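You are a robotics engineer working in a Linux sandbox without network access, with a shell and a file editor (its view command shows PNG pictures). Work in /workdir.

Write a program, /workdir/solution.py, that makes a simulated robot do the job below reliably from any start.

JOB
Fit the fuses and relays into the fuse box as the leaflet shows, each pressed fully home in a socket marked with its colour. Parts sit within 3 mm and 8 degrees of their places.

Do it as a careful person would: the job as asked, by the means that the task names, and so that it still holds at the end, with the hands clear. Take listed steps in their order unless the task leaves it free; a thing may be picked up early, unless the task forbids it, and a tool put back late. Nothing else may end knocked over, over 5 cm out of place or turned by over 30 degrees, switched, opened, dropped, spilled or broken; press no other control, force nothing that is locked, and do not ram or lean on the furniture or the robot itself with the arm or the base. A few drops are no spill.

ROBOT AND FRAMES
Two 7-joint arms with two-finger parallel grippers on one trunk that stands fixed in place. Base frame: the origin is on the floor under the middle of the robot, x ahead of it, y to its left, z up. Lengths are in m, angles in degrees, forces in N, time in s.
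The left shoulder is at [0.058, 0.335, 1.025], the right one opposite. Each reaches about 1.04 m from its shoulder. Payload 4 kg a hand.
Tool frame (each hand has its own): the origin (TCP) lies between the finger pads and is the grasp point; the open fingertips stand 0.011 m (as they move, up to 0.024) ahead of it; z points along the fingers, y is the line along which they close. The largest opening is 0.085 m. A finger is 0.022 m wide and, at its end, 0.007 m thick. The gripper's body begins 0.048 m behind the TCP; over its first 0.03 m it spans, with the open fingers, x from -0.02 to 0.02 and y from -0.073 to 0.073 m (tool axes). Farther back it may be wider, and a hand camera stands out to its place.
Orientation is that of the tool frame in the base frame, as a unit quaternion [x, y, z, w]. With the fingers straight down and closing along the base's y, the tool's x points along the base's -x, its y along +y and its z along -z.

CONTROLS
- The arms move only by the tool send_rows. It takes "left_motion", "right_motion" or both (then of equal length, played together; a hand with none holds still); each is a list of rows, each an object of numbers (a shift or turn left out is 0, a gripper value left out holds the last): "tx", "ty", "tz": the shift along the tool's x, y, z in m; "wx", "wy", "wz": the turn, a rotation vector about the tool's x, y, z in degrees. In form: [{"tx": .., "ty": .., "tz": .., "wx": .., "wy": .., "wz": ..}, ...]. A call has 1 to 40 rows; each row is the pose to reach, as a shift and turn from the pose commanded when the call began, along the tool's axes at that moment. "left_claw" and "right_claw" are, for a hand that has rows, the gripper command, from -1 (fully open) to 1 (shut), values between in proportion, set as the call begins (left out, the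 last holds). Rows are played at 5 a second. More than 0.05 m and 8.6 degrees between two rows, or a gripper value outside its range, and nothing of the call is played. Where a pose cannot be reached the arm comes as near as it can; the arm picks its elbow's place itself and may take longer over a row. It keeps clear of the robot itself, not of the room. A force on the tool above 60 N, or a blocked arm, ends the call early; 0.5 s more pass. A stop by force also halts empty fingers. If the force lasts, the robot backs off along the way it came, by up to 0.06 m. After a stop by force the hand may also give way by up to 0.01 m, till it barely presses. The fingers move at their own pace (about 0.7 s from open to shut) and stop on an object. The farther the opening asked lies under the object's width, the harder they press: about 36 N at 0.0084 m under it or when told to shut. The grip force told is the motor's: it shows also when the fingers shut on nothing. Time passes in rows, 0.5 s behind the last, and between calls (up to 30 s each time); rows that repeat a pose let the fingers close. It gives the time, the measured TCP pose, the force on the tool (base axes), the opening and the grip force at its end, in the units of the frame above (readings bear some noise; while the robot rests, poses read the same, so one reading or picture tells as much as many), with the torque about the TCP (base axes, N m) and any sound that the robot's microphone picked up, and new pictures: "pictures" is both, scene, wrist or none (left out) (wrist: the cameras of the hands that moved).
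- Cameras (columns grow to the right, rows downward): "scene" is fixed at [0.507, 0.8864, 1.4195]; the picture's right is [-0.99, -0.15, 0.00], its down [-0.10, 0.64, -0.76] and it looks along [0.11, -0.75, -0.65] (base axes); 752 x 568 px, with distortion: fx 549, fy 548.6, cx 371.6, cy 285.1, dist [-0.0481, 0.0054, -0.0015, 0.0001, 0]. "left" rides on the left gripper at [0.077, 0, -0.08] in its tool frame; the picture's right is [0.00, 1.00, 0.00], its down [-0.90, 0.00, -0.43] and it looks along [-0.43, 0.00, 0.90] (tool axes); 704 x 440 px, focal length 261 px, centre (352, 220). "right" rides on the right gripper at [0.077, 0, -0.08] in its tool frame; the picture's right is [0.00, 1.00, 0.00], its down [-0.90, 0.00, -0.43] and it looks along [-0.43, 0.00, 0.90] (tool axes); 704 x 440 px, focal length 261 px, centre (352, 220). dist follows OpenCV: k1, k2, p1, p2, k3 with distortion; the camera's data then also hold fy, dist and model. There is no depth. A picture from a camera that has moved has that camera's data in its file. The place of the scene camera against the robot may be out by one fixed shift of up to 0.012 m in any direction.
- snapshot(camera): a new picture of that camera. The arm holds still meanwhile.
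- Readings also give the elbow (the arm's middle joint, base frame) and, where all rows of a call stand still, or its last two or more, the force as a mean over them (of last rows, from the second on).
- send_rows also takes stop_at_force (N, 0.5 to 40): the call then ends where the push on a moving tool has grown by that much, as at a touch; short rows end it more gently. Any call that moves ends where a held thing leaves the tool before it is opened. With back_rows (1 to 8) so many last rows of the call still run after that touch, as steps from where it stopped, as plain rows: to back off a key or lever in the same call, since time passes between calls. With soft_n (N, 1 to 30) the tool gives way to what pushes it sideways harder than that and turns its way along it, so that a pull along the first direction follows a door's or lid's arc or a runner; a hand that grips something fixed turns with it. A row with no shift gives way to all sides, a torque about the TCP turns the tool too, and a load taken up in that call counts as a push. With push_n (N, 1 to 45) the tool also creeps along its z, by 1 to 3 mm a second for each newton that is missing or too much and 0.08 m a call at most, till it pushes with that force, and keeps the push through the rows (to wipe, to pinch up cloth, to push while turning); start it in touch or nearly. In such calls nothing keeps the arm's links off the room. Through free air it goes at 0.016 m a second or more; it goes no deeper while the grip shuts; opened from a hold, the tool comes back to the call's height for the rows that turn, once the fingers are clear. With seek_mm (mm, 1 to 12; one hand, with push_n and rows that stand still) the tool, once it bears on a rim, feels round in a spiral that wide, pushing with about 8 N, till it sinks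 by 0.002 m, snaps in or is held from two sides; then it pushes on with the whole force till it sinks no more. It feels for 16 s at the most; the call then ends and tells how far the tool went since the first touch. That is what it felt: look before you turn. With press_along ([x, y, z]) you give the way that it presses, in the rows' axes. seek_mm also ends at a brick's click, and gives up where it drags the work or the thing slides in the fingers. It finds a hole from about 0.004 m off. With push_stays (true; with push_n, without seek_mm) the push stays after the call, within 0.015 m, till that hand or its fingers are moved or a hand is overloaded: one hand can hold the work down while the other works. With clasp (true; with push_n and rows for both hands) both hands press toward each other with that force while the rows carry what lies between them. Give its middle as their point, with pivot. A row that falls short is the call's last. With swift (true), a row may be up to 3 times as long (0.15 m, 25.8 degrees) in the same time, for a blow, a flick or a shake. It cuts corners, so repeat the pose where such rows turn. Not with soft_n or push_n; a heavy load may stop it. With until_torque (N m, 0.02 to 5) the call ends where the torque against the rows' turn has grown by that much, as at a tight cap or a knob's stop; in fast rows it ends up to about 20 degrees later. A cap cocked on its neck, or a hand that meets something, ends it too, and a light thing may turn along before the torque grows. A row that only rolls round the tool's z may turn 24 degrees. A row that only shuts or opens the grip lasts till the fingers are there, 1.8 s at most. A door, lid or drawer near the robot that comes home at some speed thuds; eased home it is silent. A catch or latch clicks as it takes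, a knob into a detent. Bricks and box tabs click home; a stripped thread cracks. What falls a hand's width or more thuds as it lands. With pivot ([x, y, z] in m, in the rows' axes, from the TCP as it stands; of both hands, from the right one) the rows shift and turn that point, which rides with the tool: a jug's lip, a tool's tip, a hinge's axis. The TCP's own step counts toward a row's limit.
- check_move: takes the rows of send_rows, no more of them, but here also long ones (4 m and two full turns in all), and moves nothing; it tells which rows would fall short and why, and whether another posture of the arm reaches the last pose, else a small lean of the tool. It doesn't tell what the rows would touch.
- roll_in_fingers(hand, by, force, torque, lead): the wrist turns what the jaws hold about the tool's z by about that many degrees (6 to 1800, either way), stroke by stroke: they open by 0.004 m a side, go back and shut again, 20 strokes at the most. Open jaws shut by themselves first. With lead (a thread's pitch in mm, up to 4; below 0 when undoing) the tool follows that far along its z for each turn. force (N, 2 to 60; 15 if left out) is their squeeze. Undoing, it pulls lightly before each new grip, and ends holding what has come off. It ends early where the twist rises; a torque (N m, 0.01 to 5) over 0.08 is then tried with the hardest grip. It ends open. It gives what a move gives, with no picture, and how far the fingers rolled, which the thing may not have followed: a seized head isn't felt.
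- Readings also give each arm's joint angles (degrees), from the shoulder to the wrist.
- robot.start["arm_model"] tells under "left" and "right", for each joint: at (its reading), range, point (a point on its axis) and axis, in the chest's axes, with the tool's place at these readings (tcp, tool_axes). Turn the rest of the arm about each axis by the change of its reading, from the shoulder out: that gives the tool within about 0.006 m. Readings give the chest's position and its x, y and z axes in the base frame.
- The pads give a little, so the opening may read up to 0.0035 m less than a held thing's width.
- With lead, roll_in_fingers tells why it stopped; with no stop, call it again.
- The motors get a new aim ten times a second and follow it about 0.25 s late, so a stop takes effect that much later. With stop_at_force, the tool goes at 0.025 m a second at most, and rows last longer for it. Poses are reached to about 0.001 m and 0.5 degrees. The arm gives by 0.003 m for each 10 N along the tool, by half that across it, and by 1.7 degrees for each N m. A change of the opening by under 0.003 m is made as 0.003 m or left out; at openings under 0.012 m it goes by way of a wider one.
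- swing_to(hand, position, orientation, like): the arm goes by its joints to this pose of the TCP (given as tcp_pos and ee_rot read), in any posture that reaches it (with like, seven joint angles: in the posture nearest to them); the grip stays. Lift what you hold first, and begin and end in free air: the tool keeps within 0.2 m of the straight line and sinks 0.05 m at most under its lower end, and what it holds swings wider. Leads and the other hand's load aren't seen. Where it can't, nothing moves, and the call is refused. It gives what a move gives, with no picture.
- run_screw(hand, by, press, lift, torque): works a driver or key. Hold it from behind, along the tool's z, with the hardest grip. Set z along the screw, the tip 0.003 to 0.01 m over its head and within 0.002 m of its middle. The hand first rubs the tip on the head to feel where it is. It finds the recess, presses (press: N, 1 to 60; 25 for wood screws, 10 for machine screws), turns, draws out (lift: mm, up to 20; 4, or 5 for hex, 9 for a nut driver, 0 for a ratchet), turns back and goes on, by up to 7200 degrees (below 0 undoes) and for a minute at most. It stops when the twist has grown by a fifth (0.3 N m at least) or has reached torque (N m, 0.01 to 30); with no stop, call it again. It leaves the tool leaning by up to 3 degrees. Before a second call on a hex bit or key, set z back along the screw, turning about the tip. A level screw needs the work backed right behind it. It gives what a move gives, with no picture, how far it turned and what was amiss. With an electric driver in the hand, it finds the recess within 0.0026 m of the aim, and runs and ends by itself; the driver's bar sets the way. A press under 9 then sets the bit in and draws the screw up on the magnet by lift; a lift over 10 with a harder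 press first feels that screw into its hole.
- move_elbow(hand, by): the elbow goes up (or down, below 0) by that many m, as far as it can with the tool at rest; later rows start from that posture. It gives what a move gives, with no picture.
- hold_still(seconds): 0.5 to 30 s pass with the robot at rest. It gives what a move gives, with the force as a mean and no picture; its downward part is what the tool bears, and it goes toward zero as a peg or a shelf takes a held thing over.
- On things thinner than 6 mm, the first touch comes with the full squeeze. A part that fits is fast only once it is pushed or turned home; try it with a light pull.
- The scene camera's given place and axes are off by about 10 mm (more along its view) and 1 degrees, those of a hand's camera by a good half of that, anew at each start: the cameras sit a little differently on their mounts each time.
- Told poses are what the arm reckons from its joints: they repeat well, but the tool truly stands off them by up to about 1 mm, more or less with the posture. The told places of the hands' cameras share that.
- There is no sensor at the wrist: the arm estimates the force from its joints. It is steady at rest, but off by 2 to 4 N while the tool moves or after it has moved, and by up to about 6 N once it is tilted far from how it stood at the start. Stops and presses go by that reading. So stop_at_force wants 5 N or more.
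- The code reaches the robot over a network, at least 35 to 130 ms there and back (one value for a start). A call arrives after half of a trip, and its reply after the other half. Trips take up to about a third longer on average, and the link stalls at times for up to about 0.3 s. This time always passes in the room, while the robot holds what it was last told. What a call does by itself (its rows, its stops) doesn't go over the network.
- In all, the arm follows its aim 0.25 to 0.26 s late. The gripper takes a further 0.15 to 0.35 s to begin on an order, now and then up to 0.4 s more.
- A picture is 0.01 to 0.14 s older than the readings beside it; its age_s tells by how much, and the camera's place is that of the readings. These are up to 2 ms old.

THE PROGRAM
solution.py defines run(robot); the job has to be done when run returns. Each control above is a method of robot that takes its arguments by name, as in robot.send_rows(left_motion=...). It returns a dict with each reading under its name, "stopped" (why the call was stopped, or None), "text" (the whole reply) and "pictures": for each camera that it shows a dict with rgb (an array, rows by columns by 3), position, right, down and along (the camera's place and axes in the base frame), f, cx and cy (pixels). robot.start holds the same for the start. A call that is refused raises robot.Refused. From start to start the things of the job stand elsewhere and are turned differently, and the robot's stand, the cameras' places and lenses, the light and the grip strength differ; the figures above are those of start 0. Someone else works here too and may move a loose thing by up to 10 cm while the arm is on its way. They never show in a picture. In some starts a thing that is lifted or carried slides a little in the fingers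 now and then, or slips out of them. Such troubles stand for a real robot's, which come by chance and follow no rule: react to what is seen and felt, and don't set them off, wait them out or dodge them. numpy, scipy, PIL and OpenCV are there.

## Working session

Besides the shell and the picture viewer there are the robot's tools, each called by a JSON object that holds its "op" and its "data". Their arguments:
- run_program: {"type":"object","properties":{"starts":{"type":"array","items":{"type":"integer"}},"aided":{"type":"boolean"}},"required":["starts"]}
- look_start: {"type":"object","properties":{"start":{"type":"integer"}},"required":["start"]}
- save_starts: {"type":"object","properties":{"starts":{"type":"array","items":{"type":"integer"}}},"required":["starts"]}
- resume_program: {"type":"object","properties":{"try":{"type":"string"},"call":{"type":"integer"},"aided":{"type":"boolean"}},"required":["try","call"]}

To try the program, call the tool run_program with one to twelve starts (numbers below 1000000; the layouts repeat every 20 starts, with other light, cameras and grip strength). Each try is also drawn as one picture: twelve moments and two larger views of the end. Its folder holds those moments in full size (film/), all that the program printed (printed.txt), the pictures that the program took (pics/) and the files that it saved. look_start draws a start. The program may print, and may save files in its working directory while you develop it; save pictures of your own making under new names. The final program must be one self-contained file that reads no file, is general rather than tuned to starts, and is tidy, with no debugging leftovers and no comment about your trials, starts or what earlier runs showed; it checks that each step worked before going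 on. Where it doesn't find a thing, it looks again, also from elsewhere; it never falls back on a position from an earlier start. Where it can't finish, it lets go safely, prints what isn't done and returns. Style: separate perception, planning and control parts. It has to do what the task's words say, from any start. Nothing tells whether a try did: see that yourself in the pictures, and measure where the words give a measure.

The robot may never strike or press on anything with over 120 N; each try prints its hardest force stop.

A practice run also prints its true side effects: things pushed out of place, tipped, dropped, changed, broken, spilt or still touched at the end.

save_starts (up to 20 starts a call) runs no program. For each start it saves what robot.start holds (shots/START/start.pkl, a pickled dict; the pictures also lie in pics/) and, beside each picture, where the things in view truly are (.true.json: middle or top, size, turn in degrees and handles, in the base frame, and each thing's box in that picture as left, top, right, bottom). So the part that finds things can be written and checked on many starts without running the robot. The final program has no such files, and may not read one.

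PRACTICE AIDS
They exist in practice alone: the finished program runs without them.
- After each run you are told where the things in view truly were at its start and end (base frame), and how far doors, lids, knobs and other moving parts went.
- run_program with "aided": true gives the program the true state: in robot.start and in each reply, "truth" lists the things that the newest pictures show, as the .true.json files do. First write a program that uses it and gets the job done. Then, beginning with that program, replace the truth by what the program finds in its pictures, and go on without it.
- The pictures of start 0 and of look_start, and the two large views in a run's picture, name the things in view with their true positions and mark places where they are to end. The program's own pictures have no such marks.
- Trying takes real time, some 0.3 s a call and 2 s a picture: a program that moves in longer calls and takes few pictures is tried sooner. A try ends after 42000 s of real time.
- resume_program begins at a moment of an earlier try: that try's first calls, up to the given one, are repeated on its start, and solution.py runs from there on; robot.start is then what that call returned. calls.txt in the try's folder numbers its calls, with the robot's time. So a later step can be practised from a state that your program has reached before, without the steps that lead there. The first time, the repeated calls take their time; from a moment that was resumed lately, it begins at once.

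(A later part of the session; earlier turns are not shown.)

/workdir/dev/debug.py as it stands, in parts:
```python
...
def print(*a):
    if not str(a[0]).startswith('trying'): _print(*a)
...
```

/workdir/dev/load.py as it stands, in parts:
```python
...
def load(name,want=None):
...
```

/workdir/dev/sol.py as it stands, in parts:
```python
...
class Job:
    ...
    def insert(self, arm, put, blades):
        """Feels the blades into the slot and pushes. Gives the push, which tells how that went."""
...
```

{"op": "run_program", "data": {"starts": [600,601,602,603,604,605,606,607,608,609]}}

```text
start 600: the program ran to its end; ended at 1248 s after 946 calls; force stops 0; side effects: none; picture: runs/025_start600/film.png
truly, at the start (base frame, m): ten amp fuse middle [0.557, 0.112, 0.748], turned -102.0 degrees; fifteen amp fuse middle [0.713, 0.551, 0.743], turned 63.0 degrees; five amp fuse middle [0.714, 0.503, 0.743], turned -132.0 degrees; twenty amp fuse middle [0.815, 0.402, 0.748], turned 110.0 degrees; thirty amp fuse middle [0.689, 0.314, 0.748], turned 10.0 degrees; fifteen amp fuse middle [0.758, 0.232, 0.748], turned 116.0 degrees; ten amp fuse middle [0.805, 0.36, 0.748], turned 27.0 degrees; thirty amp fuse middle [0.613, 0.45, 0.748], turned 115.0 degrees; five amp fuse middle [0.635, 0.382, 0.748], turned 97.0 degrees; twenty amp fuse middle [0.788, 0.266, 0.748], turned 76.0 degrees; large forty amp fuse middle [0.732, -0.172, 0.749], turned -31.0 degrees; large sixty amp fuse middle [0.51, -0.2, 0.744], turned -11.0 degrees; large fifty amp fuse middle [0.798, -0.147, 0.749], turned 149.0 degrees; large forty amp fuse middle [0.65, -0.275, 0.749], turned 77.0 degrees; horn relay middle [0.562, -0.14, 0.759], turned -167.0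 degrees; fan relay middle [0.746, -0.279, 0.759], turned 166.0 degrees
truly, at the end (base frame, m): ten amp fuse middle [0.638, 0.17, 0.794], turned 90.0 degrees; fifteen amp fuse middle [0.684, 0.17, 0.794], turned 90.0 degrees; five amp fuse middle [0.638, 0.118, 0.794], turned 90.0 degrees; twenty amp fuse middle [0.638, 0.092, 0.794], turned 90.0 degrees; thirty amp fuse middle [0.684, 0.118, 0.794], turned 89.0 degrees; fifteen amp fuse middle [0.638, 0.144, 0.794], turned 91.0 degrees; ten amp fuse middle [0.684, 0.144, 0.794], turned 90.0 degrees; thirty amp fuse middle [0.638, 0.066, 0.794], turned 90.0 degrees; five amp fuse middle [0.684, 0.092, 0.794], turned 90.0 degrees; twenty amp fuse middle [0.684, 0.066, 0.794], turned 91.0 degrees; large forty amp fuse middle [0.64, 0.014, 0.801], turned -91.0 degrees; large sixty amp fuse middle [0.64, -0.016, 0.801], turned -90.0 degrees; horn relay middle [0.742, 0.16, 0.804], turned -180.0 degrees; fan relay middle [0.742, 0.1, 0.804], turned 180.0 degrees; fog relay middle [0.742, 0.04, 0.804], turned 180.0 degrees; pump relay middle [0.742, -0.02, 0.804], turned -180.0 degrees

start 601: the program ran to its end; ended at 2854 s after 2196 calls; force stops 1, the hardest at 60 N; side effects: none; picture: runs/025_start601/film.png
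truly, at the start (base frame, m): ten amp fuse middle [0.643, 0.338, 0.748], turned -1.0 degrees; fifteen amp fuse middle [0.703, 0.265, 0.748], turned -45.0 degrees; five amp fuse middle [0.778, 0.343, 0.748], turned 11.0 degrees; twenty amp fuse middle [0.702, 0.215, 0.748], turned -170.0 degrees; thirty amp fuse middle [0.571, 0.126, 0.748], turned -65.0 degrees; fifteen amp fuse middle [0.685, 0.31, 0.748], turned -177.0 degrees; ten amp fuse middle [0.584, 0.337, 0.748], turned 13.0 degrees; thirty amp fuse middle [0.57, 0.085, 0.748], turned 142.0 degrees; five amp fuse middle [0.691, 0.146, 0.748], turned 71.0 degrees; twenty amp fuse middle [0.625, 0.191, 0.748], turned 106.0 degrees; large forty amp fuse middle [0.526, -0.067, 0.755], turned 0.0 degrees; large sixty amp fuse middle [0.638, -0.42, 0.749], turned 145.0 degrees; large fifty amp fuse middle [0.793, -0.2, 0.749], turned 34.0 degrees; large forty amp fuse middle [0.653, -0.36, 0.749], turned -37.0 degrees; horn relay middle [0.556, -0.244, 0.759], turned -3.0 degrees; fan relay middle [0.722, -0.327, 0.759], turned -111.0 degrees
truly, at the end (base frame, m): ten amp fuse middle [0.696, 0.048, 0.797], turned 89.0 degrees; fifteen amp fuse middle [0.696, 0.074, 0.797], turned 89.0 degrees; five amp fuse middle [0.694, -0.004, 0.797], turned 89.0 degrees; twenty amp fuse middle [0.694, -0.03, 0.797], turned -91.0 degrees; thirty amp fuse middle [0.695, 0.022, 0.797], turned 89.0 degrees; ten amp fuse middle [0.65, 0.075, 0.798], turned -91.0 degrees; thirty amp fuse middle [0.648, -0.029, 0.798], turned -91.0 degrees; five amp fuse middle [0.649, 0.023, 0.798], turned 90.0 degrees; twenty amp fuse middle [0.649, -0.003, 0.798], turned 89.0 degrees; large forty amp fuse middle [0.698, -0.112, 0.804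], turned 89.0 degrees; large sixty amp fuse middle [0.649, -0.111, 0.805], turned -91.0 degrees; large fifty amp fuse middle [0.699, -0.082, 0.804], turned -92.0 degrees; large forty amp fuse middle [0.649, -0.081, 0.805], turned -92.0 degrees; horn relay middle [0.754, 0.062, 0.806], turned 179.0 degrees; fan relay middle [0.753, 0.003, 0.806], turned 179.0 degrees; fog relay middle [0.751, -0.057, 0.806], turned 179.0 degrees
trying again: the left arm did not get where it was sent (out of reach)
trying again: the blue fuse could not be taken as planned
trying again: the fingers met something beside the red fuse
trying again: the fingers met something beside the red fuse
trying again: the fingers met something beside the red fuse
trying again: the fingers met something beside the red fuse
trying again: the fingers met something beside the red fuse
trying again: the blue fuse could not be taken as planned
trying again: the fingers met something beside the red fuse
trying again: the fingers met something beside the red fuse
trying again: the box's labels were not seen
trying again: the fingers met something beside the red fuse
trying again: the fingers met something beside the red fuse
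not done: blue fuse (step 5)

start 602: the program ran to its end; ended at 1428 s after 1046 calls; force stops 0; side effects: none; picture: runs/025_start602/film.png
truly, at the start (base frame, m): ten amp fuse middle [0.64, 0.371, 0.748], turned 165.0 degrees; fifteen amp fuse middle [0.518, 0.103, 0.743], turned -165.0 degrees; five amp fuse middle [0.694, 0.261, 0.748], turned -135.0 degrees; twenty amp fuse middle [0.513, 0.061, 0.743], turned -170.0 degrees; thirty amp fuse middle [0.642, 0.283, 0.748], turned -144.0 degrees; fifteen amp fuse middle [0.797, 0.364, 0.748], turned -114.0 degrees; ten amp fuse middle [0.683, 0.303, 0.748], turned 169.0 degrees; thirty amp fuse middle [0.809, 0.091, 0.748], turned 103.0 degrees; five amp fuse middle [0.73, 0.419, 0.748], turned 27.0 degrees; twenty amp fuse middle [0.656, 0.196, 0.748], turned 171.0 degrees; large forty amp fuse middle [0.776, -0.251, 0.749], turned 21.0 degrees; large sixty amp fuse middle [0.806, -0.053, 0.749], turned -5.0 degrees; large fifty amp fuse middle [0.558, -0.303, 0.749], turned 107.0 degrees; large forty amp fuse middle [0.728, -0.148, 0.749], turned -86.0 degrees; horn relay middle [0.632, -0.374, 0.759], turned 42.0 degrees; fan relay middle [0.742, -0.298, 0.759], turned 153.0 degrees
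truly, at the end (base frame, m): ten amp fuse middle [0.684, 0.094, 0.794], turned 90.0 degrees; fifteen amp fuse middle [0.684, 0.12, 0.794], turned 90.0 degrees; five amp fuse middle [0.684, 0.042, 0.794], turned 90.0 degrees; twenty amp fuse middle [0.684, 0.016, 0.794], turned 90.0 degrees; thirty amp fuse middle [0.638, 0.016, 0.794], turned 90.0 degrees; fifteen amp fuse middle [0.638, 0.094, 0.794], turned 90.0 degrees; ten amp fuse middle [0.638, 0.12, 0.794], turned 90.0 degrees; thirty amp fuse middle [0.684, 0.068, 0.794], turned 90.0 degrees; five amp fuse middle [0.638, 0.068, 0.794], turned 90.0 degrees; twenty amp fuse middle [0.638, 0.042, 0.794], turned 90.0 degrees; large forty amp fuse middle [0.64, -0.036, 0.801], turned -90.0 degrees; large sixty amp fuse middle [0.64, -0.066, 0.802], turned -90.0 degrees; large fifty amp fuse middle [0.69, -0.036, 0.801], turned -90.0 degrees; large forty amp fuse middle [0.691, -0.066, 0.802], turned -89.0 degrees; horn relay middle [0.742, 0.11, 0.804], turned 180.0 degrees; fan relay middle [0.742, 0.05, 0.804], turned -180.0 degrees

start 603: the program ran to its end; ended at 1304 s after 940 calls; force stops 0; side effects: none; picture: runs/025_start603/film.png
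truly, at the start (base frame, m): ten amp fuse middle [0.756, 0.269, 0.748], turned -131.0 degrees; fifteen amp fuse middle [0.766, 0.236, 0.748], turned 18.0 degrees; five amp fuse middle [0.821, -0.018, 0.748], turned 160.0 degrees; twenty amp fuse middle [0.769, 0.347, 0.748], turned -50.0 degrees; thirty amp fuse middle [0.659, 0.374, 0.748], turned -168.0 degrees; fifteen amp fuse middle [0.554, 0.287, 0.748], turned -7.0 degrees; ten amp fuse middle [0.802, 0.363, 0.748], turned 45.0 degrees; thirty amp fuse middle [0.789, 0.406, 0.743], turned 66.0 degrees; five amp fuse middle [0.801, 0.315, 0.748], turned -65.0 degrees; twenty amp fuse middle [0.515, 0.172, 0.743], turned 127.0 degrees; large forty amp fuse middle [0.583, -0.413, 0.749], turned 77.0 degrees; large sixty amp fuse middle [0.558, -0.308, 0.749], turned -167.0 degrees; large fifty amp fuse middle [0.776, -0.31, 0.749], turned 177.0 degrees; large forty amp fuse middle [0.584, -0.348, 0.749], turned -87.0 degrees; horn relay middle [0.511, -0.429, 0.755], turned -156.0 degrees; fan relay middle [0.651, -0.371, 0.759], turned 5.0 degrees
truly, at the end (base frame, m): ten amp fuse middle [0.638, 0.07, 0.794], turned 90.0 degrees; fifteen amp fuse middle [0.684, 0.07, 0.794], turned 90.0 degrees; five amp fuse middle [0.638, 0.018, 0.794], turned 90.0 degrees; twenty amp fuse middle [0.684, -0.034, 0.794], turned 90.0 degrees; thirty amp fuse middle [0.638, -0.034, 0.794], turned 90.0 degrees; fifteen amp fuse middle [0.638, 0.044, 0.794], turned 90.0 degrees; ten amp fuse middle [0.684, 0.044, 0.794], turned 90.0 degrees; thirty amp fuse middle [0.684, 0.018, 0.794], turned 89.0 degrees; five amp fuse middle [0.684, -0.008, 0.794], turned 90.0 degrees; twenty amp fuse middle [0.638, -0.008, 0.794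], turned 90.0 degrees; large forty amp fuse middle [0.64, -0.086, 0.802], turned -90.0 degrees; large sixty amp fuse middle [0.64, -0.116, 0.802], turned -90.0 degrees; large fifty amp fuse middle [0.69, -0.086, 0.802], turned -90.0 degrees; large forty amp fuse middle [0.69, -0.116, 0.802], turned -89.0 degrees; horn relay middle [0.742, 0.06, 0.804], turned -180.0 degrees; fan relay middle [0.742, 0.0, 0.804], turned -180.0 degrees
trying again: the right arm did not get where it was sent (stopped in row 15 (right hand): the held thing left the tool; the commanded pose is now the measured one)

start 604: the program ran to its end; ended at 5102 s after 3972 calls; force stops 1, the hardest at 60 N; side effects: none; picture: runs/025_start604/film.png
truly, at the start (base frame, m): ten amp fuse middle [0.775, 0.292, 0.748], turned 159.0 degrees; fifteen amp fuse middle [0.557, 0.323, 0.748], turned 163.0 degrees; five amp fuse middle [0.557, 0.019, 0.748], turned 135.0 degrees; twenty amp fuse middle [0.793, 0.329, 0.748], turned 72.0 degrees; thirty amp fuse middle [0.785, 0.203, 0.748], turned -139.0 degrees; fifteen amp fuse middle [0.553, 0.062, 0.748], turned 67.0 degrees; ten amp fuse middle [0.707, 0.372, 0.748], turned 113.0 degrees; thirty amp fuse middle [0.758, 0.259, 0.748], turned 6.0 degrees; five amp fuse middle [0.686, 0.166, 0.748], turned -142.0 degrees; twenty amp fuse middle [0.545, 0.25, 0.748], turned 150.0 degrees; large forty amp fuse middle [0.698, -0.189, 0.749], turned -84.0 degrees; large sixty amp fuse middle [0.798, -0.252, 0.749], turned 134.0 degrees; large fifty amp fuse middle [0.641, -0.405, 0.749], turned 166.0 degrees; large forty amp fuse middle [0.573, -0.319, 0.749], turned 6.0 degrees; horn relay middle [0.793, -0.328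, 0.759], turned -135.0 degrees; fan relay middle [0.748, -0.208, 0.759], turned -26.0 degrees
truly, at the end (base frame, m): ten amp fuse middle [0.569, 0.328, 0.753], turned -1.0 degrees; fifteen amp fuse middle [0.692, 0.073, 0.797], turned 89.0 degrees; five amp fuse middle [0.691, -0.005, 0.797], turned 89.0 degrees; twenty amp fuse middle [0.691, -0.031, 0.797], turned 88.0 degrees; thirty amp fuse middle [0.645, -0.031, 0.798], turned -91.0 degrees; fifteen amp fuse middle [0.561, 0.066, 0.753], turned 0.0 degrees; ten amp fuse middle [0.692, 0.047, 0.797], turned 89.0 degrees; thirty amp fuse middle [0.692, 0.021, 0.797], turned 89.0 degrees; twenty amp fuse middle [0.645, -0.005, 0.798], turned 89.0 degrees; large forty amp fuse middle [0.696, -0.114, 0.804], turned -90.0 degrees; large sixty amp fuse middle [0.646, -0.113, 0.805], turned -90.0 degrees; large fifty amp fuse middle [0.696, -0.084, 0.804], turned -91.0 degrees; large forty amp fuse middle [0.646, -0.083, 0.805], turned -91.0 degrees; horn relay middle [0.75, 0.062, 0.806], turned 179.0 degrees; fan relay middle [0.749, 0.002, 0.806], turned 179.0 degrees; fog relay middle [0.748, -0.058, 0.807], turned 179.0 degrees
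an fuse could not be taken as planned
trying again: the red fuse could not be taken as planned
trying again: the tan fuse could not be taken as planned
trying again: the fingers met something beside the tan fuse
trying again: there is no way to take the tan fuse
trying again: there is no way to take the tan fuse
trying again: the fingers met something beside the blue fuse
trying again: the fingers met something beside the blue fuse
trying again: the fingers met something beside the blue fuse
trying again: the fingers met something beside the blue fuse
trying again: the fingers met something beside the blue fuse
trying again: the fingers met something beside the blue fuse
trying again: the tan fuse could not be taken as planned
trying again: the fingers met something beside the blue fuse
trying again: the fingers met something beside the blue fuse
trying again: the fingers met something beside the blue fuse
trying again: the fingers met something beside the blue fuse
trying again: the fingers met something beside the blue fuse
trying again: the fingers met something beside the blue fuse
trying again: the fingers met something beside the blue fuse
trying again: the tan fuse could not be taken as planned
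trying again: the fingers met something beside the tan fuse
trying again: the fingers met something beside the tan fuse
trying again: the fingers met something beside the tan fuse
trying again: the tan fuse could not be taken as planned
trying again: the fingers met something beside the red fuse
trying again: the fingers met something beside the red fuse
trying again: the fingers met something beside the red fuse
trying again: the fingers met something beside the red fuse
trying again: the fingers met something beside the red fuse
trying again: the tan fuse could not be taken as planned
trying again: the fingers met something beside the red fuse
trying again: the fingers met something beside the red fuse
trying again: the fingers met something beside the red fuse
trying again: the fingers met something beside the red fuse
trying again: the fingers met something beside the red fuse
trying again: the fingers met something beside the red fuse
trying again: the fingers met something beside the red fuse
trying again: the fingers met something beside the red fuse
trying again: the fingers met something beside the red fuse
trying again: the fingers met something beside the red fuse
not done: tan fuse (step 5)
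not done: blue fuse (step 5)
not done: red fuse (step 5)

start 605: the program ran to its end; ended at 1215 s after 922 calls; force stops 0; side effects: none; picture: runs/025_start605/film.png
truly, at the start (base frame, m): ten amp fuse middle [0.755, 0.295, 0.748], turned 29.0 degrees; fifteen amp fuse middle [0.573, 0.21, 0.748], turned -11.0 degrees; five amp fuse middle [0.548, 0.467, 0.748], turned 13.0 degrees; twenty amp fuse middle [0.544, 0.415, 0.748], turned -111.0 degrees; thirty amp fuse middle [0.59, 0.302, 0.748], turned 90.0 degrees; fifteen amp fuse middle [0.805, 0.311, 0.748], turned -164.0 degrees; ten amp fuse middle [0.772, 0.329, 0.748], turned -158.0 degrees; thirty amp fuse middle [0.765, 0.36, 0.748], turned -107.0 degrees; five amp fuse middle [0.617, 0.494, 0.748], turned 38.0 degrees; twenty amp fuse middle [0.814, 0.197, 0.748], turned -152.0 degrees; large forty amp fuse middle [0.753, -0.272, 0.749], turned 45.0 degrees; large sixty amp fuse middle [0.643, -0.074, 0.749], turned -8.0 degrees; large fifty amp fuse middle [0.584, -0.138, 0.749], turned -106.0 degrees; large forty amp fuse middle [0.546, -0.292, 0.762], turned 83.0 degrees; horn relay middle [0.822, 0.1, 0.759], turned -10.0 degrees; fan relay middle [0.539, -0.336, 0.754], turned -14.0 degrees
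truly, at the end (base frame, m): ten amp fuse middle [0.684, 0.194, 0.794], turned 90.0 degrees; fifteen amp fuse middle [0.685, 0.22, 0.794], turned 90.0 degrees; five amp fuse middle [0.684, 0.142, 0.794], turned 90.0 degrees; twenty amp fuse middle [0.638, 0.142, 0.794], turned 90.0 degrees; thirty amp fuse middle [0.684, 0.168, 0.794], turned 90.0 degrees; fifteen amp fuse middle [0.638, 0.194, 0.794], turned 90.0 degrees; ten amp fuse middle [0.639, 0.22, 0.794], turned 89.0 degrees; thirty amp fuse middle [0.638, 0.116, 0.794], turned 90.0 degrees; five amp fuse middle [0.638, 0.168, 0.794], turned 90.0 degrees; twenty amp fuse middle [0.684, 0.116, 0.794], turned 90.0 degrees; large forty amp fuse middle [0.69, 0.034, 0.801], turned -91.0 degrees; large sixty amp fuse middle [0.64, 0.034, 0.801], turned -90.0 degrees; large fifty amp fuse middle [0.69, 0.064, 0.802], turned -90.0 degrees; large forty amp fuse middle [0.64, 0.064, 0.802], turned 90.0 degrees; horn relay middle [0.742, 0.21, 0.804], turned 180.0 degrees; fan relay middle [0.742, 0.15, 0.804], turned -180.0 degrees

start 606: the program ran to its end; ended at 1336 s after 1000 calls; force stops 0; side effects: none; picture: runs/025_start606/film.png
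truly, at the start (base frame, m): ten amp fuse middle [0.748, 0.312, 0.748], turned -65.0 degrees; fifteen amp fuse middle [0.796, 0.471, 0.748], turned 30.0 degrees; five amp fuse middle [0.626, 0.445, 0.748], turned 60.0 degrees; twenty amp fuse middle [0.551, 0.249, 0.748], turned 47.0 degrees; thirty amp fuse middle [0.774, 0.234, 0.748], turned 52.0 degrees; fifteen amp fuse middle [0.735, 0.468, 0.748], turned -85.0 degrees; ten amp fuse middle [0.685, 0.457, 0.748], turned -104.0 degrees; thirty amp fuse middle [0.571, 0.468, 0.748], turned -79.0 degrees; five amp fuse middle [0.568, 0.379, 0.748], turned 22.0 degrees; twenty amp fuse middle [0.516, 0.29, 0.743], turned -136.0 degrees; large forty amp fuse middle [0.739, -0.153, 0.749], turned 142.0 degrees; large sixty amp fuse middle [0.55, -0.163, 0.749], turned -88.0 degrees; large fifty amp fuse middle [0.77, -0.284, 0.749], turned -81.0 degrees; large forty amp fuse middle [0.764, -0.099, 0.749], turned -137.0 degrees; horn relay middle [0.688, -0.333, 0.761], turned 111.0 degrees; fan relay middle [0.557, 0.013, 0.759], turned -107.0 degrees
truly, at the end (base frame, m): ten amp fuse middle [0.639, 0.17, 0.794], turned 90.0 degrees; fifteen amp fuse middle [0.639, 0.144, 0.794], turned 90.0 degrees; five amp fuse middle [0.638, 0.118, 0.794], turned 90.0 degrees; twenty amp fuse middle [0.638, 0.092, 0.794], turned 90.0 degrees; thirty amp fuse middle [0.638, 0.066, 0.794], turned 90.0 degrees; fifteen amp fuse middle [0.685, 0.17, 0.794], turned 90.0 degrees; ten amp fuse middle [0.685, 0.144, 0.794], turned 90.0 degrees; thirty amp fuse middle [0.685, 0.118, 0.794], turned 90.0 degrees; five amp fuse middle [0.684, 0.092, 0.794], turned 90.0 degrees; twenty amp fuse middle [0.685, 0.066, 0.794], turned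 90.0 degrees; large forty amp fuse middle [0.641, 0.014, 0.802], turned -90.0 degrees; large sixty amp fuse middle [0.64, -0.016, 0.801], turned -89.0 degrees; large fifty amp fuse middle [0.691, 0.014, 0.801], turned -89.0 degrees; large forty amp fuse middle [0.691, -0.016, 0.801], turned -90.0 degrees; horn relay middle [0.742, 0.16, 0.804], turned -180.0 degrees; fan relay middle [0.742, 0.1, 0.805], turned 91.0 degrees
trying again: the orange large fuse is not where it was seen
trying again: the right arm did not get where it was sent (stopped in row 13 (right hand): the held thing left the tool; the commanded pose is now the measured one)

start 607: the program ran to its end; ended at 1310 s after 953 calls; force stops 0; side effects: none; picture: runs/025_start607/film.png
truly, at the start (base frame, m): ten amp fuse middle [0.705, 0.207, 0.748], turned -77.0 degrees; fifteen amp fuse middle [0.565, 0.144, 0.748], turned 136.0 degrees; five amp fuse middle [0.551, 0.35, 0.748], turned -22.0 degrees; twenty amp fuse middle [0.759, 0.289, 0.748], turned -90.0 degrees; thirty amp fuse middle [0.578, 0.246, 0.748], turned -87.0 degrees; fifteen amp fuse middle [0.813, 0.031, 0.748], turned 120.0 degrees; ten amp fuse middle [0.699, 0.279, 0.748], turned 61.0 degrees; thirty amp fuse middle [0.571, 0.298, 0.748], turned -95.0 degrees; five amp fuse middle [0.573, 0.347, 0.748], turned 150.0 degrees; twenty amp fuse middle [0.703, 0.168, 0.748], turned -30.0 degrees; large forty amp fuse middle [0.643, -0.248, 0.749], turned 117.0 degrees; large sixty amp fuse middle [0.555, -0.159, 0.749], turned -8.0 degrees; large fifty amp fuse middle [0.586, -0.279, 0.749], turned -98.0 degrees; large forty amp fuse middle [0.779, -0.24, 0.749], turned -58.0 degrees; horn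 relay middle [0.555, -0.22, 0.759], turned -117.0 degrees; fan relay middle [0.71, -0.464, 0.758], turned -88.0 degrees
truly, at the end (base frame, m): ten amp fuse middle [0.684, 0.044, 0.794], turned 90.0 degrees; fifteen amp fuse middle [0.638, 0.044, 0.794], turned 90.0 degrees; five amp fuse middle [0.638, 0.018, 0.794], turned 90.0 degrees; twenty amp fuse middle [0.638, -0.008, 0.794], turned 90.0 degrees; thirty amp fuse middle [0.684, 0.018, 0.794], turned 90.0 degrees; fifteen amp fuse middle [0.685, 0.07, 0.794], turned 90.0 degrees; ten amp fuse middle [0.638, 0.07, 0.794], turned 90.0 degrees; thirty amp fuse middle [0.639, -0.034, 0.794], turned 90.0 degrees; five amp fuse middle [0.685, -0.008, 0.794], turned 90.0 degrees; large sixty amp fuse middle [0.64, -0.116, 0.802], turned -90.0 degrees; large forty amp fuse middle [0.64, -0.086, 0.802], turned -89.0 degrees; horn relay middle [0.742, 0.06, 0.804], turned -180.0 degrees; fan relay middle [0.742, 0.0, 0.804], turned -180.0 degrees; fog relay middle [0.742, -0.06, 0.804], turned 180.0 degrees; pump relay middle [0.742, -0.12, 0.804], turned 0.0 degrees
trying again: the red large fuse is not where it was seen

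start 608: the program ran to its end; ended at 1390 s after 985 calls; force stops 0; side effects: none; picture: runs/025_start608/film.png
truly, at the start (base frame, m): ten amp fuse middle [0.564, 0.467, 0.748], turned -90.0 degrees; fifteen amp fuse middle [0.793, 0.394, 0.748], turned 91.0 degrees; five amp fuse middle [0.824, 0.303, 0.748], turned -12.0 degrees; twenty amp fuse middle [0.785, 0.329, 0.748], turned -93.0 degrees; thirty amp fuse middle [0.556, 0.317, 0.748], turned -108.0 degrees; fifteen amp fuse middle [0.57, 0.423, 0.748], turned 115.0 degrees; ten amp fuse middle [0.668, 0.571, 0.748], turned -1.0 degrees; thirty amp fuse middle [0.626, 0.507, 0.748], turned -150.0 degrees; five amp fuse middle [0.752, 0.419, 0.748], turned -38.0 degrees; twenty amp fuse middle [0.787, 0.448, 0.748], turned 3.0 degrees; large forty amp fuse middle [0.766, -0.072, 0.749], turned -72.0 degrees; large sixty amp fuse middle [0.558, 0.251, 0.749], turned 160.0 degrees; large fifty amp fuse middle [0.753, -0.135, 0.749], turned -49.0 degrees; large forty amp fuse middle [0.559, 0.061, 0.749], turned 70.0 degrees; horn relay middle [0.728, -0.022, 0.759], turned 84.0 degrees; fan relay middle [0.816, -0.059, 0.759], turned -73.0 degrees
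truly, at the end (base frame, m): ten amp fuse middle [0.684, 0.244, 0.794], turned 91.0 degrees; fifteen amp fuse middle [0.638, 0.244, 0.794], turned 91.0 degrees; five amp fuse middle [0.685, 0.192, 0.794], turned 90.0 degrees; twenty amp fuse middle [0.638, 0.192, 0.794], turned 90.0 degrees; thirty amp fuse middle [0.638, 0.166, 0.794], turned 90.0 degrees; fifteen amp fuse middle [0.685, 0.27, 0.794], turned 90.0 degrees; ten amp fuse middle [0.638, 0.27, 0.794], turned 90.0 degrees; thirty amp fuse middle [0.685, 0.218, 0.794], turned 91.0 degrees; five amp fuse middle [0.639, 0.218, 0.794], turned 89.0 degrees; large forty amp fuse middle [0.64, 0.114, 0.801], turned -90.0 degrees; large sixty amp fuse middle [0.641, 0.084, 0.802], turned -89.0 degrees; large fifty amp fuse middle [0.69, 0.114, 0.801], turned 90.0 degrees; large forty amp fuse middle [0.69, 0.084, 0.801], turned -90.0 degrees; horn relay middle [0.742, 0.26, 0.805], turned 180.0 degrees; fan relay middle [0.742, 0.2, 0.805], turned -180.0 degrees; fog relay middle [0.742, 0.14, 0.804], turned 180.0 degrees
trying again: the yellow fuse could not be taken as planned

start 609: the program ran to its end; ended at 1334 s after 966 calls; force stops 0; side effects: none; picture: runs/025_start609/film.png
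truly, at the start (base frame, m): ten amp fuse middle [0.56, 0.354, 0.748], turned 154.0 degrees; fifteen amp fuse middle [0.689, 0.46, 0.748], turned -64.0 degrees; five amp fuse middle [0.787, 0.48, 0.748], turned -117.0 degrees; twenty amp fuse middle [0.504, 0.452, 0.743], turned 0.0 degrees; thirty amp fuse middle [0.549, 0.456, 0.748], turned -50.0 degrees; fifteen amp fuse middle [0.801, 0.379, 0.748], turned 56.0 degrees; ten amp fuse middle [0.758, 0.285, 0.748], turned 143.0 degrees; thirty amp fuse middle [0.569, 0.247, 0.748], turned 119.0 degrees; five amp fuse middle [0.639, 0.283, 0.748], turned -139.0 degrees; twenty amp fuse middle [0.793, 0.314, 0.748], turned 53.0 degrees; large forty amp fuse middle [0.745, -0.134, 0.749], turned 164.0 degrees; large sixty amp fuse middle [0.512, -0.071, 0.744], turned -98.0 degrees; large fifty amp fuse middle [0.634, -0.277, 0.749], turned 171.0 degrees; large forty amp fuse middle [0.72, -0.214, 0.749], turned -93.0 degrees; horn relay middle [0.81, -0.122, 0.759], turned 159.0 degrees; fan relay middle [0.563, -0.2, 0.759], turned -121.0 degrees
truly, at the end (base frame, m): ten amp fuse middle [0.685, 0.194, 0.794], turned 90.0 degrees; fifteen amp fuse middle [0.638, 0.194, 0.794], turned 90.0 degrees; five amp fuse middle [0.639, 0.168, 0.795], turned 91.0 degrees; twenty amp fuse middle [0.684, 0.116, 0.794], turned 90.0 degrees; thirty amp fuse middle [0.638, 0.116, 0.794], turned 90.0 degrees; fifteen amp fuse middle [0.685, 0.22, 0.794], turned 90.0 degrees; ten amp fuse middle [0.639, 0.22, 0.794], turned 91.0 degrees; thirty amp fuse middle [0.685, 0.168, 0.794], turned 90.0 degrees; five amp fuse middle [0.684, 0.142, 0.794], turned 90.0 degrees; twenty amp fuse middle [0.639, 0.142, 0.794], turned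 90.0 degrees; large forty amp fuse middle [0.69, 0.034, 0.802], turned -91.0 degrees; large sixty amp fuse middle [0.641, 0.034, 0.802], turned -90.0 degrees; large fifty amp fuse middle [0.69, 0.064, 0.801], turned -91.0 degrees; large forty amp fuse middle [0.64, 0.064, 0.801], turned -91.0 degrees; horn relay middle [0.742, 0.21, 0.805], turned -180.0 degrees; fan relay middle [0.742, 0.15, 0.804], turned 180.0 degrees
trying again: the red fuse is not where it was seen
```

```bash
cd /workdir && ls runs/025_start601 | head; ls runs/025_start601/film; head -c 1200 runs/025_start601/calls.txt; echo; grep -n -i "60 N" runs/025_start601/calls.txt runs/025_start604/calls.txt | cut -c1-400; head -8 runs/025_start604/printed.txt; ls runs/025_start601/pics | wc -l
```

```text
calls.txt
film
film.png
pics
printed.txt
solution.py
00_0s.png
01_53s.png
02_132s.png
03_272s.png
04_422s.png
05_648s.png
06_889s.png
07_1104s.png
08_1381s.png
09_1887s.png
10_2327s.png
11_2854s.png
1 0.2 s check_move
2 5.0 s send_rows
3 6.6 s send_rows
4 6.7 s snapshot
5 7.7 s check_move
6 9.3 s send_rows
7 9.4 s snapshot
8 9.8 s check_move
9 14.7 s send_rows
10 14.8 s check_move
11 16.4 s send_rows
12 16.4 s snapshot
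13 16.7 s check_move
14 18.5 s send_rows
15 18.6 s snapshot
16 18.9 s check_move
17 21.5 s send_rows
18 21.6 s snapshot
19 21.9 s check_move
20 23.9 s send_rows
21 23.9 s snapshot
22 24.2 s check_move
23 26.0 s send_rows
24 26.1 s snapshot
25 26.7 s check_move
26 30.9 s send_rows
27 31.0 s check_move
28 34.5 s send_rows
29 34.5 s snapshot
30 34.9 s check_move
31 36.4 s send_rows
32 36.5 s snapshot
33 36.8 s check_move
34 38.6 s send_rows
35 38.6 s snapshot
36 39.0 s check_move
37 41.3 s send_rows
38 41.4 s snapshot
39 41.7 s check_move
40 43.7 s send_rows
41 43.8 s snapshot
42 44.1 s check_move
43 45.8 s send_rows
44 45.9 s snapshot
45 46.5 s check_move
46 50.1 s send_rows
47 50.2 s snapshot
48 50.4 s check_move
49 52.6 s send_rows
50 52.6 s snapshot
51 52.9 s check_move
52 54.6 s send_rows
53 54.7 s snapshot
54 54.9 s check_move
55 56.9 s send_rows
56 56.9 s snapshot
57 57.1 s check_move
58 58.9 s send_rows
59 58.9 s snapshot
60 59.1 s check_move
61 61.1 s send
trying again: the right arm did not get where it was sent (stopped in row 7 (right hand): the held thing left the tool; the commanded pose is now the measured one)
trying again: the tan fuse could not be taken as planned
trying again: the tan fuse could not be taken as planned
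trying again: the tan fuse could not be taken as planned
trying again: there is no way to take the tan fuse
trying again: the tan fuse could not be taken as planned
trying again: the tan fuse could not be taken as planned
trying again: there is no way to take the tan fuse
1098
```

View /workdir/runs/025_start601/film.png

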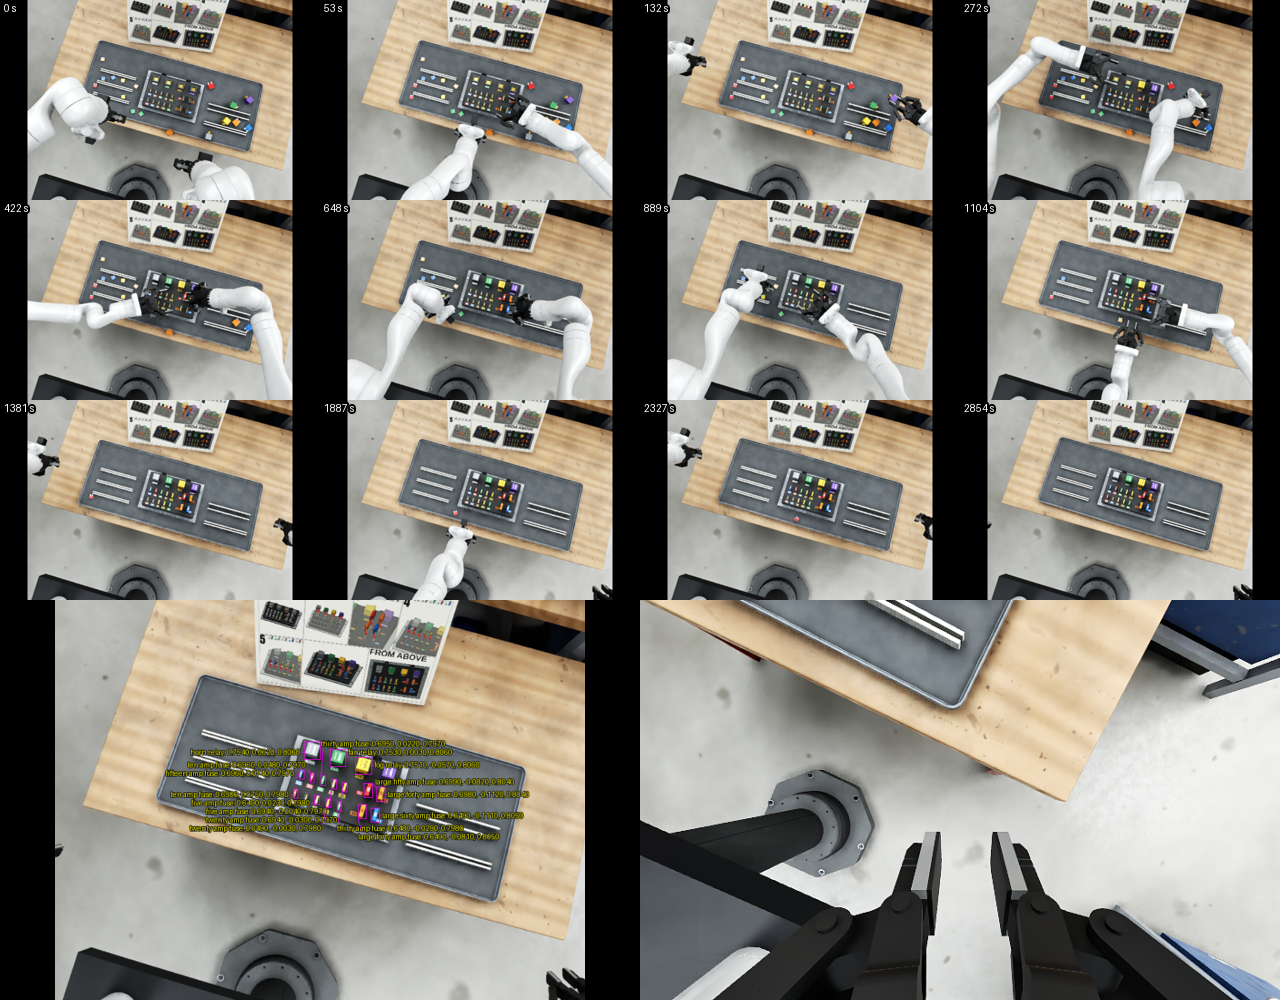

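```bash
cd /workdir && ls runs/025_start601/pics | sort -n | sed -n '400,404p'; cat runs/025_start601/pics/$(ls runs/025_start601/pics | sort -n | grep json | sed -n '200p'); echo; python3 - <<'EOF'
import glob,json,numpy as np
for run in('025_start601',):
    calls=[l.split() for l in open(f'/workdir/runs/{run}/calls.txt')]
    snaps=[c for c in calls if c[3]=='snapshot']
    files=[f for f in sorted(glob.glob(f'/workdir/runs/{run}/pics/*.json'),key=lambda f:int(f.split('/')[-1].split('_')[0])) if not f.split('/')[-1].startswith('000')]
    print(len(snaps),len(files))
    for c,f in zip(snaps,files):
        if 1090<float(c[1])<1330:
            j=json.load(open(f)); print(c[0],c[1],f.split('/')[-1],np.round(np.array(j['position'])*1e3).astype(int),np.round(j['along'],2))
EOF
```

```text
1036_left.png
1039_left.json
1039_left.png
1042_left.json
1042_left.png
{"position": [0.5444, 0.3483, 0.9781], "right": [-0.0044, -1.0, -0.0043], "down": [-1.0, 0.0043, 0.0053], "along": [-0.0053, 0.0043, -1.0], "f": 261.1, "cx": 352.0, "cy": 220.0, "age_s": 0.031}
546 546
785 1104.2 839_left.json [519 -64 911] [ 0.57 -0.   -0.82]
789 1110.0 843_left.json [518  -8 910] [ 0.57 -0.   -0.82]
801 1128.1 855_left.json [640 145 859] [ 0.   -0.82 -0.57]
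802 1128.2 856_right.json [636 -84 954] [ 0.01  0.57 -0.82]
813 1141.9 867_left.json [638 144 884] [ 0.01 -0.82 -0.57]
814 1142.0 868_right.json [636 -84 954] [ 0.01  0.57 -0.82]
817 1146.6 871_left.json [765 369 887] [-0.43 -0.02 -0.9 ]
820 1148.2 874_left.json [766 312 887] [-0.43 -0.01 -0.9 ]
835 1172.8 890_left.json [590 182 911] [ 0.28  0.49 -0.82]
839 1178.0 894_left.json [543 209 911] [ 0.28  0.49 -0.82]
848 1189.7 903_left.json [575 180 924] [-0.01 -0.   -1.  ]
851 1191.4 906_left.json [635 234 922] [-0. -0. -1.]
854 1193.0 909_left.json [603 309 924] [-0.01  0.   -1.  ]
857 1194.9 912_left.json [521 303 924] [-0.01 -0.   -1.  ]
860 1196.6 915_left.json [503 222 923] [-0.01 -0.   -1.  ]
863 1206.8 918_right.json [731  25 984] [-0.01  0.   -1.  ]
867 1211.5 922_right.json [680  38 970] [-0.01  0.   -1.  ]
870 1213.1 925_right.json [634  12 970] [-0.01  0.   -1.  ]
873 1214.8 928_right.json [620 -40 972] [-0.01  0.   -1.  ]
876 1216.6 931_right.json [646 -85 984] [-0. -0. -1.]
879 1218.2 934_right.json [ 699 -100  984] [-0.01  0.   -1.  ]
882 1219.9 937_right.json [744 -73 989] [-0.01  0.   -1.  ]
885 1221.5 940_right.json [758 -22 988] [-0. -0. -1.]
890 1242.7 946_left.json [752  25 988] [-0.01 -0.   -1.  ]
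893 1245.2 949_left.json [522   6 980] [-0. -0. -1.]
896 1247.2 952_left.json [524 155 978] [-0.01 -0.   -1.  ]
899 1249.4 955_left.json [723 184 979] [-0.01  0.   -1.  ]
902 1251.4 958_left.json [722 334 979] [-0.01 -0.   -1.  ]
905 1253.7 961_left.json [523 315 978] [-0.01 -0.   -1.  ]
908 1255.8 964_left.json [522 475 978] [-0.01 -0.   -1.  ]
911 1258.0 967_left.json [704 476 978] [-0.01 -0.   -1.  ]
914 1261.6 970_right.json [749 -93 990] [-0.01  0.   -1.  ]
917 1264.0 973_right.json [520 -76 981] [-0.01  0.   -1.  ]
920 1266.1 976_right.json [ 519 -226  979] [-0.01  0.   -1.  ]
923 1268.3 979_right.json [ 720 -256  979] [-0.01 -0.   -1.  ]
926 1270.3 982_right.json [ 719 -406  979] [-0.01 -0.   -1.  ]
929 1272.6 985_right.json [ 519 -384  978] [-0.01 -0.   -1.  ]
932 1274.6 988_right.json [ 519 -545  978] [-0.01 -0.   -1.  ]
935 1277.0 991_right.json [ 699 -546  980] [-0.01  0.   -1.  ]
938 1295.1 994_right.json [749 -68 989] [-0.01  0.   -1.  ]
941 1296.7 997_right.json [757 -16 988] [-0.01  0.   -1.  ]
944 1298.5 1000_right.json [727  28 985] [-0.01  0.   -1.  ]
947 1300.1 1003_right.json [674  38 970] [-0.01  0.   -1.  ]
950 1301.8 1007_right.json [630   7 966] [-0.01 -0.   -1.  ]
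953 1303.4 1010_right.json [621 -46 975] [-0.01  0.   -1.  ]
956 1305.0 1013_right.json [652 -90 985] [-0.01  0.   -1.  ]
959 1306.7 1016_right.json [704 -98 984] [-0.01 -0.01 -1.  ]
962 1323.4 1019_left.json [776  59 988] [-0. -0. -1.]
967 1329.2 1024_left.json [544  40 979] [-0.01  0.   -1.  ]
```

```bash
cd /workdir && sed -n '820,848p' runs/025_start601/calls.txt | tr '\n' ';'; python3 - <<'EOF'
import cv2,numpy as np
d='/workdir/runs/025_start601/pics/'
ims=[cv2.imread(d+f) for f in('874_left.png','890_left.png','894_left.png','903_left.png','906_left.png','909_left.png')]
cv2.imwrite('/tmp/m.png',np.vstack([np.hstack(ims[i:i+2]) for i in(0,2,4)]))
EOF
```

```text
820 1148.2 s snapshot;821 1149.6 s send_rows;822 1151.3 s send_rows;823 1152.9 s send_rows;824 1154.1 s send_rows;825 1155.4 s send_rows;826 1155.6 s check_move;827 1159.6 s send_rows;828 1160.7 s send_rows;829 1162.5 s send_rows;830 1164.1 s send_rows;831 1165.4 s send_rows;832 1165.7 s check_move;833 1171.0 s send_rows;834 1172.8 s send_rows;835 1172.8 s snapshot;836 1176.4 s move_elbow;837 1176.5 s check_move;838 1177.9 s send_rows;839 1178.0 s snapshot;840 1179.3 s send_rows;841 1181.1 s send_rows;842 1182.2 s send_rows;843 1184.0 s send_rows;844 1185.4 s send_rows;845 1186.7 s send_rows;846 1186.9 s check_move;847 1189.7 s send_rows;848 1189.7 s snapshot;
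```

View /tmp/m.png

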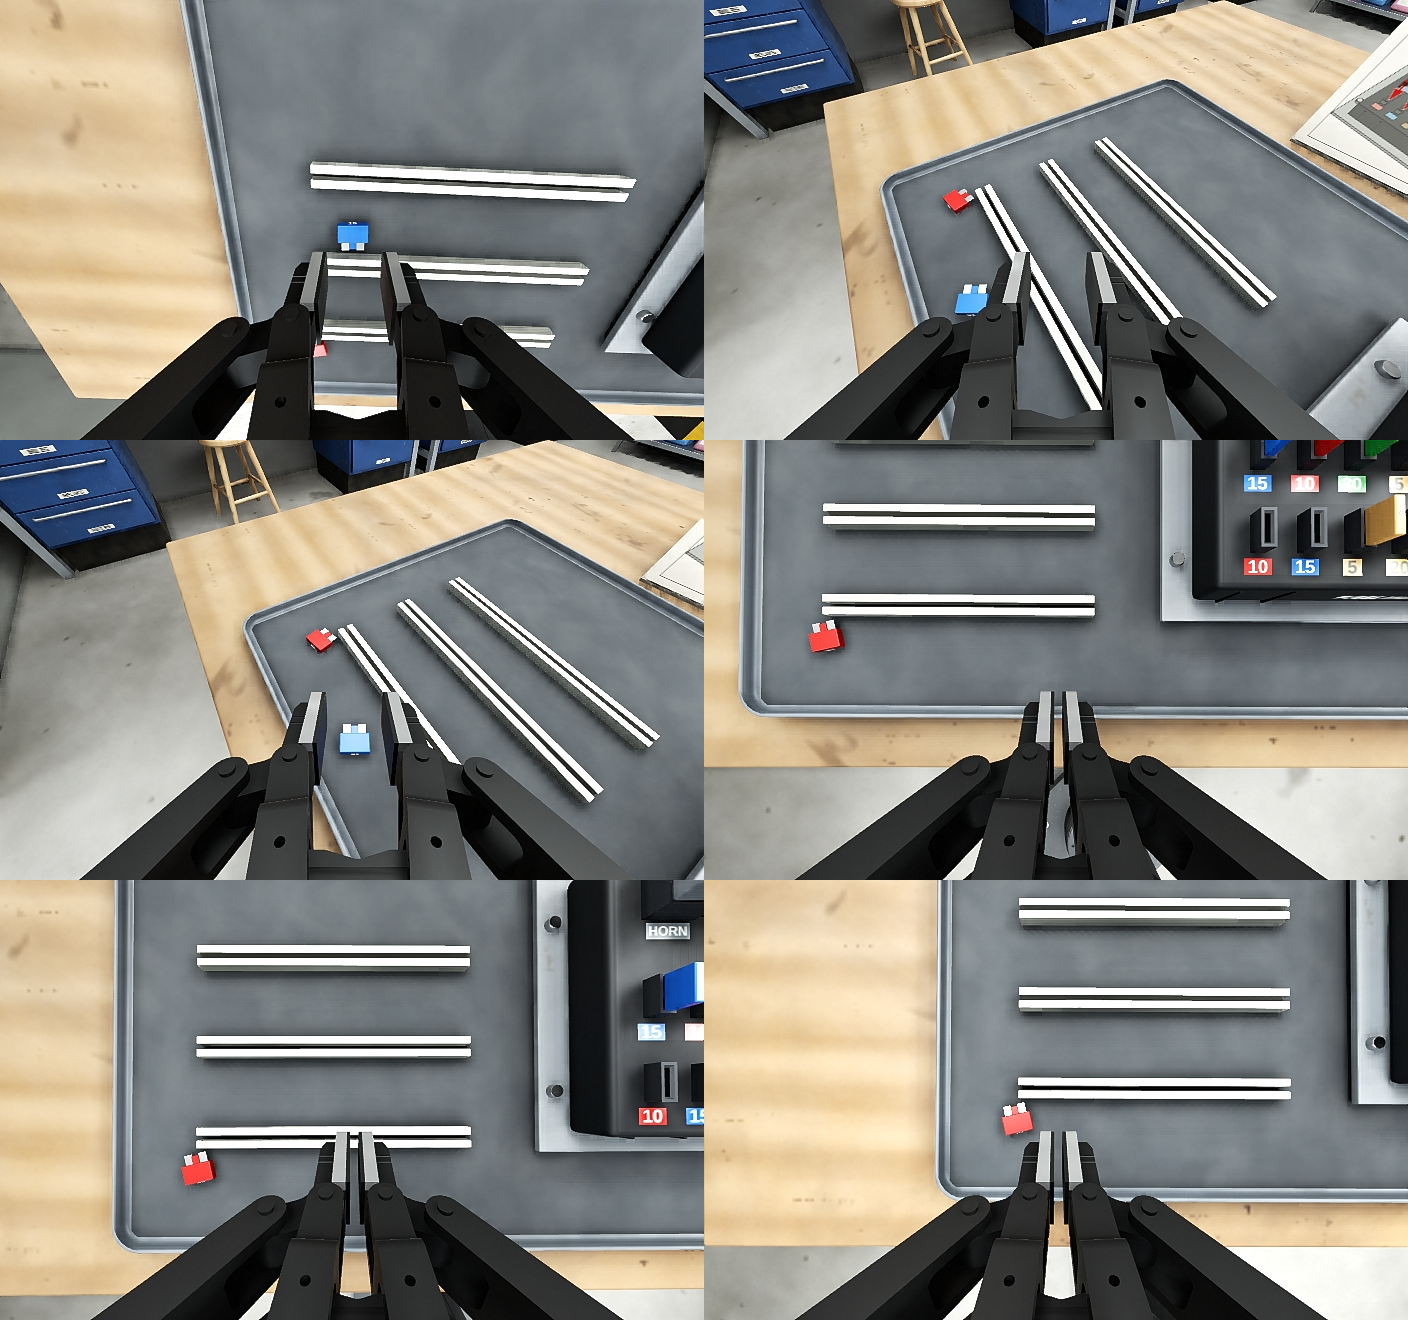

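```bash
cd /workdir && cat > dev/snapl.py <<'EOF'
import glob,json,sys,numpy as np
def snaps(run):
    calls=[l.split() for l in open(f'/workdir/runs/{run}/calls.txt')]
    sn=[c for c in calls if c[3]=='snapshot']
    files=[f for f in sorted(glob.glob(f'/workdir/runs/{run}/pics/*.json'),key=lambda f:int(f.split('/')[-1].split('_')[0])) if not f.split('/')[-1].startswith('000')]
    return calls,[(int(c[0]),float(c[1]),f,json.load(open(f))) for c,f in zip(sn,files)]
if __name__=='__main__':
    for n,t,f,j in snaps(sys.argv[1])[1]:
        if float(sys.argv[2])<t<float(sys.argv[3]): print(n,t,f.split('/')[-1],np.round(np.array(j['position'])*1e3).astype(int),np.round(j['along'],2))
EOF
python3 - <<'EOF'
import sys; sys.path.insert(0,'/workdir/dev')
from snapl import *
calls,S=snaps('025_start604')
last=None
for n,t,f,j in S:
    top=j['along'][2]<-0.995
    if top and not last: print('survey begins',n,t)
    last=top
    if t>1700: break
EOF
```

```text
survey begins 4 6.8
survey begins 19 18.7
survey begins 28 32.0
survey begins 40 41.7
survey begins 46 48.3
survey begins 418 576.3
survey begins 881 1228.4
survey begins 934 1296.9
survey begins 975 1345.5
survey begins 1019 1401.3
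survey begins 1047 1440.5
survey begins 1135 1529.0
survey begins 1163 1564.2
survey begins 1218 1632.8
survey begins 1268 1681.3
```

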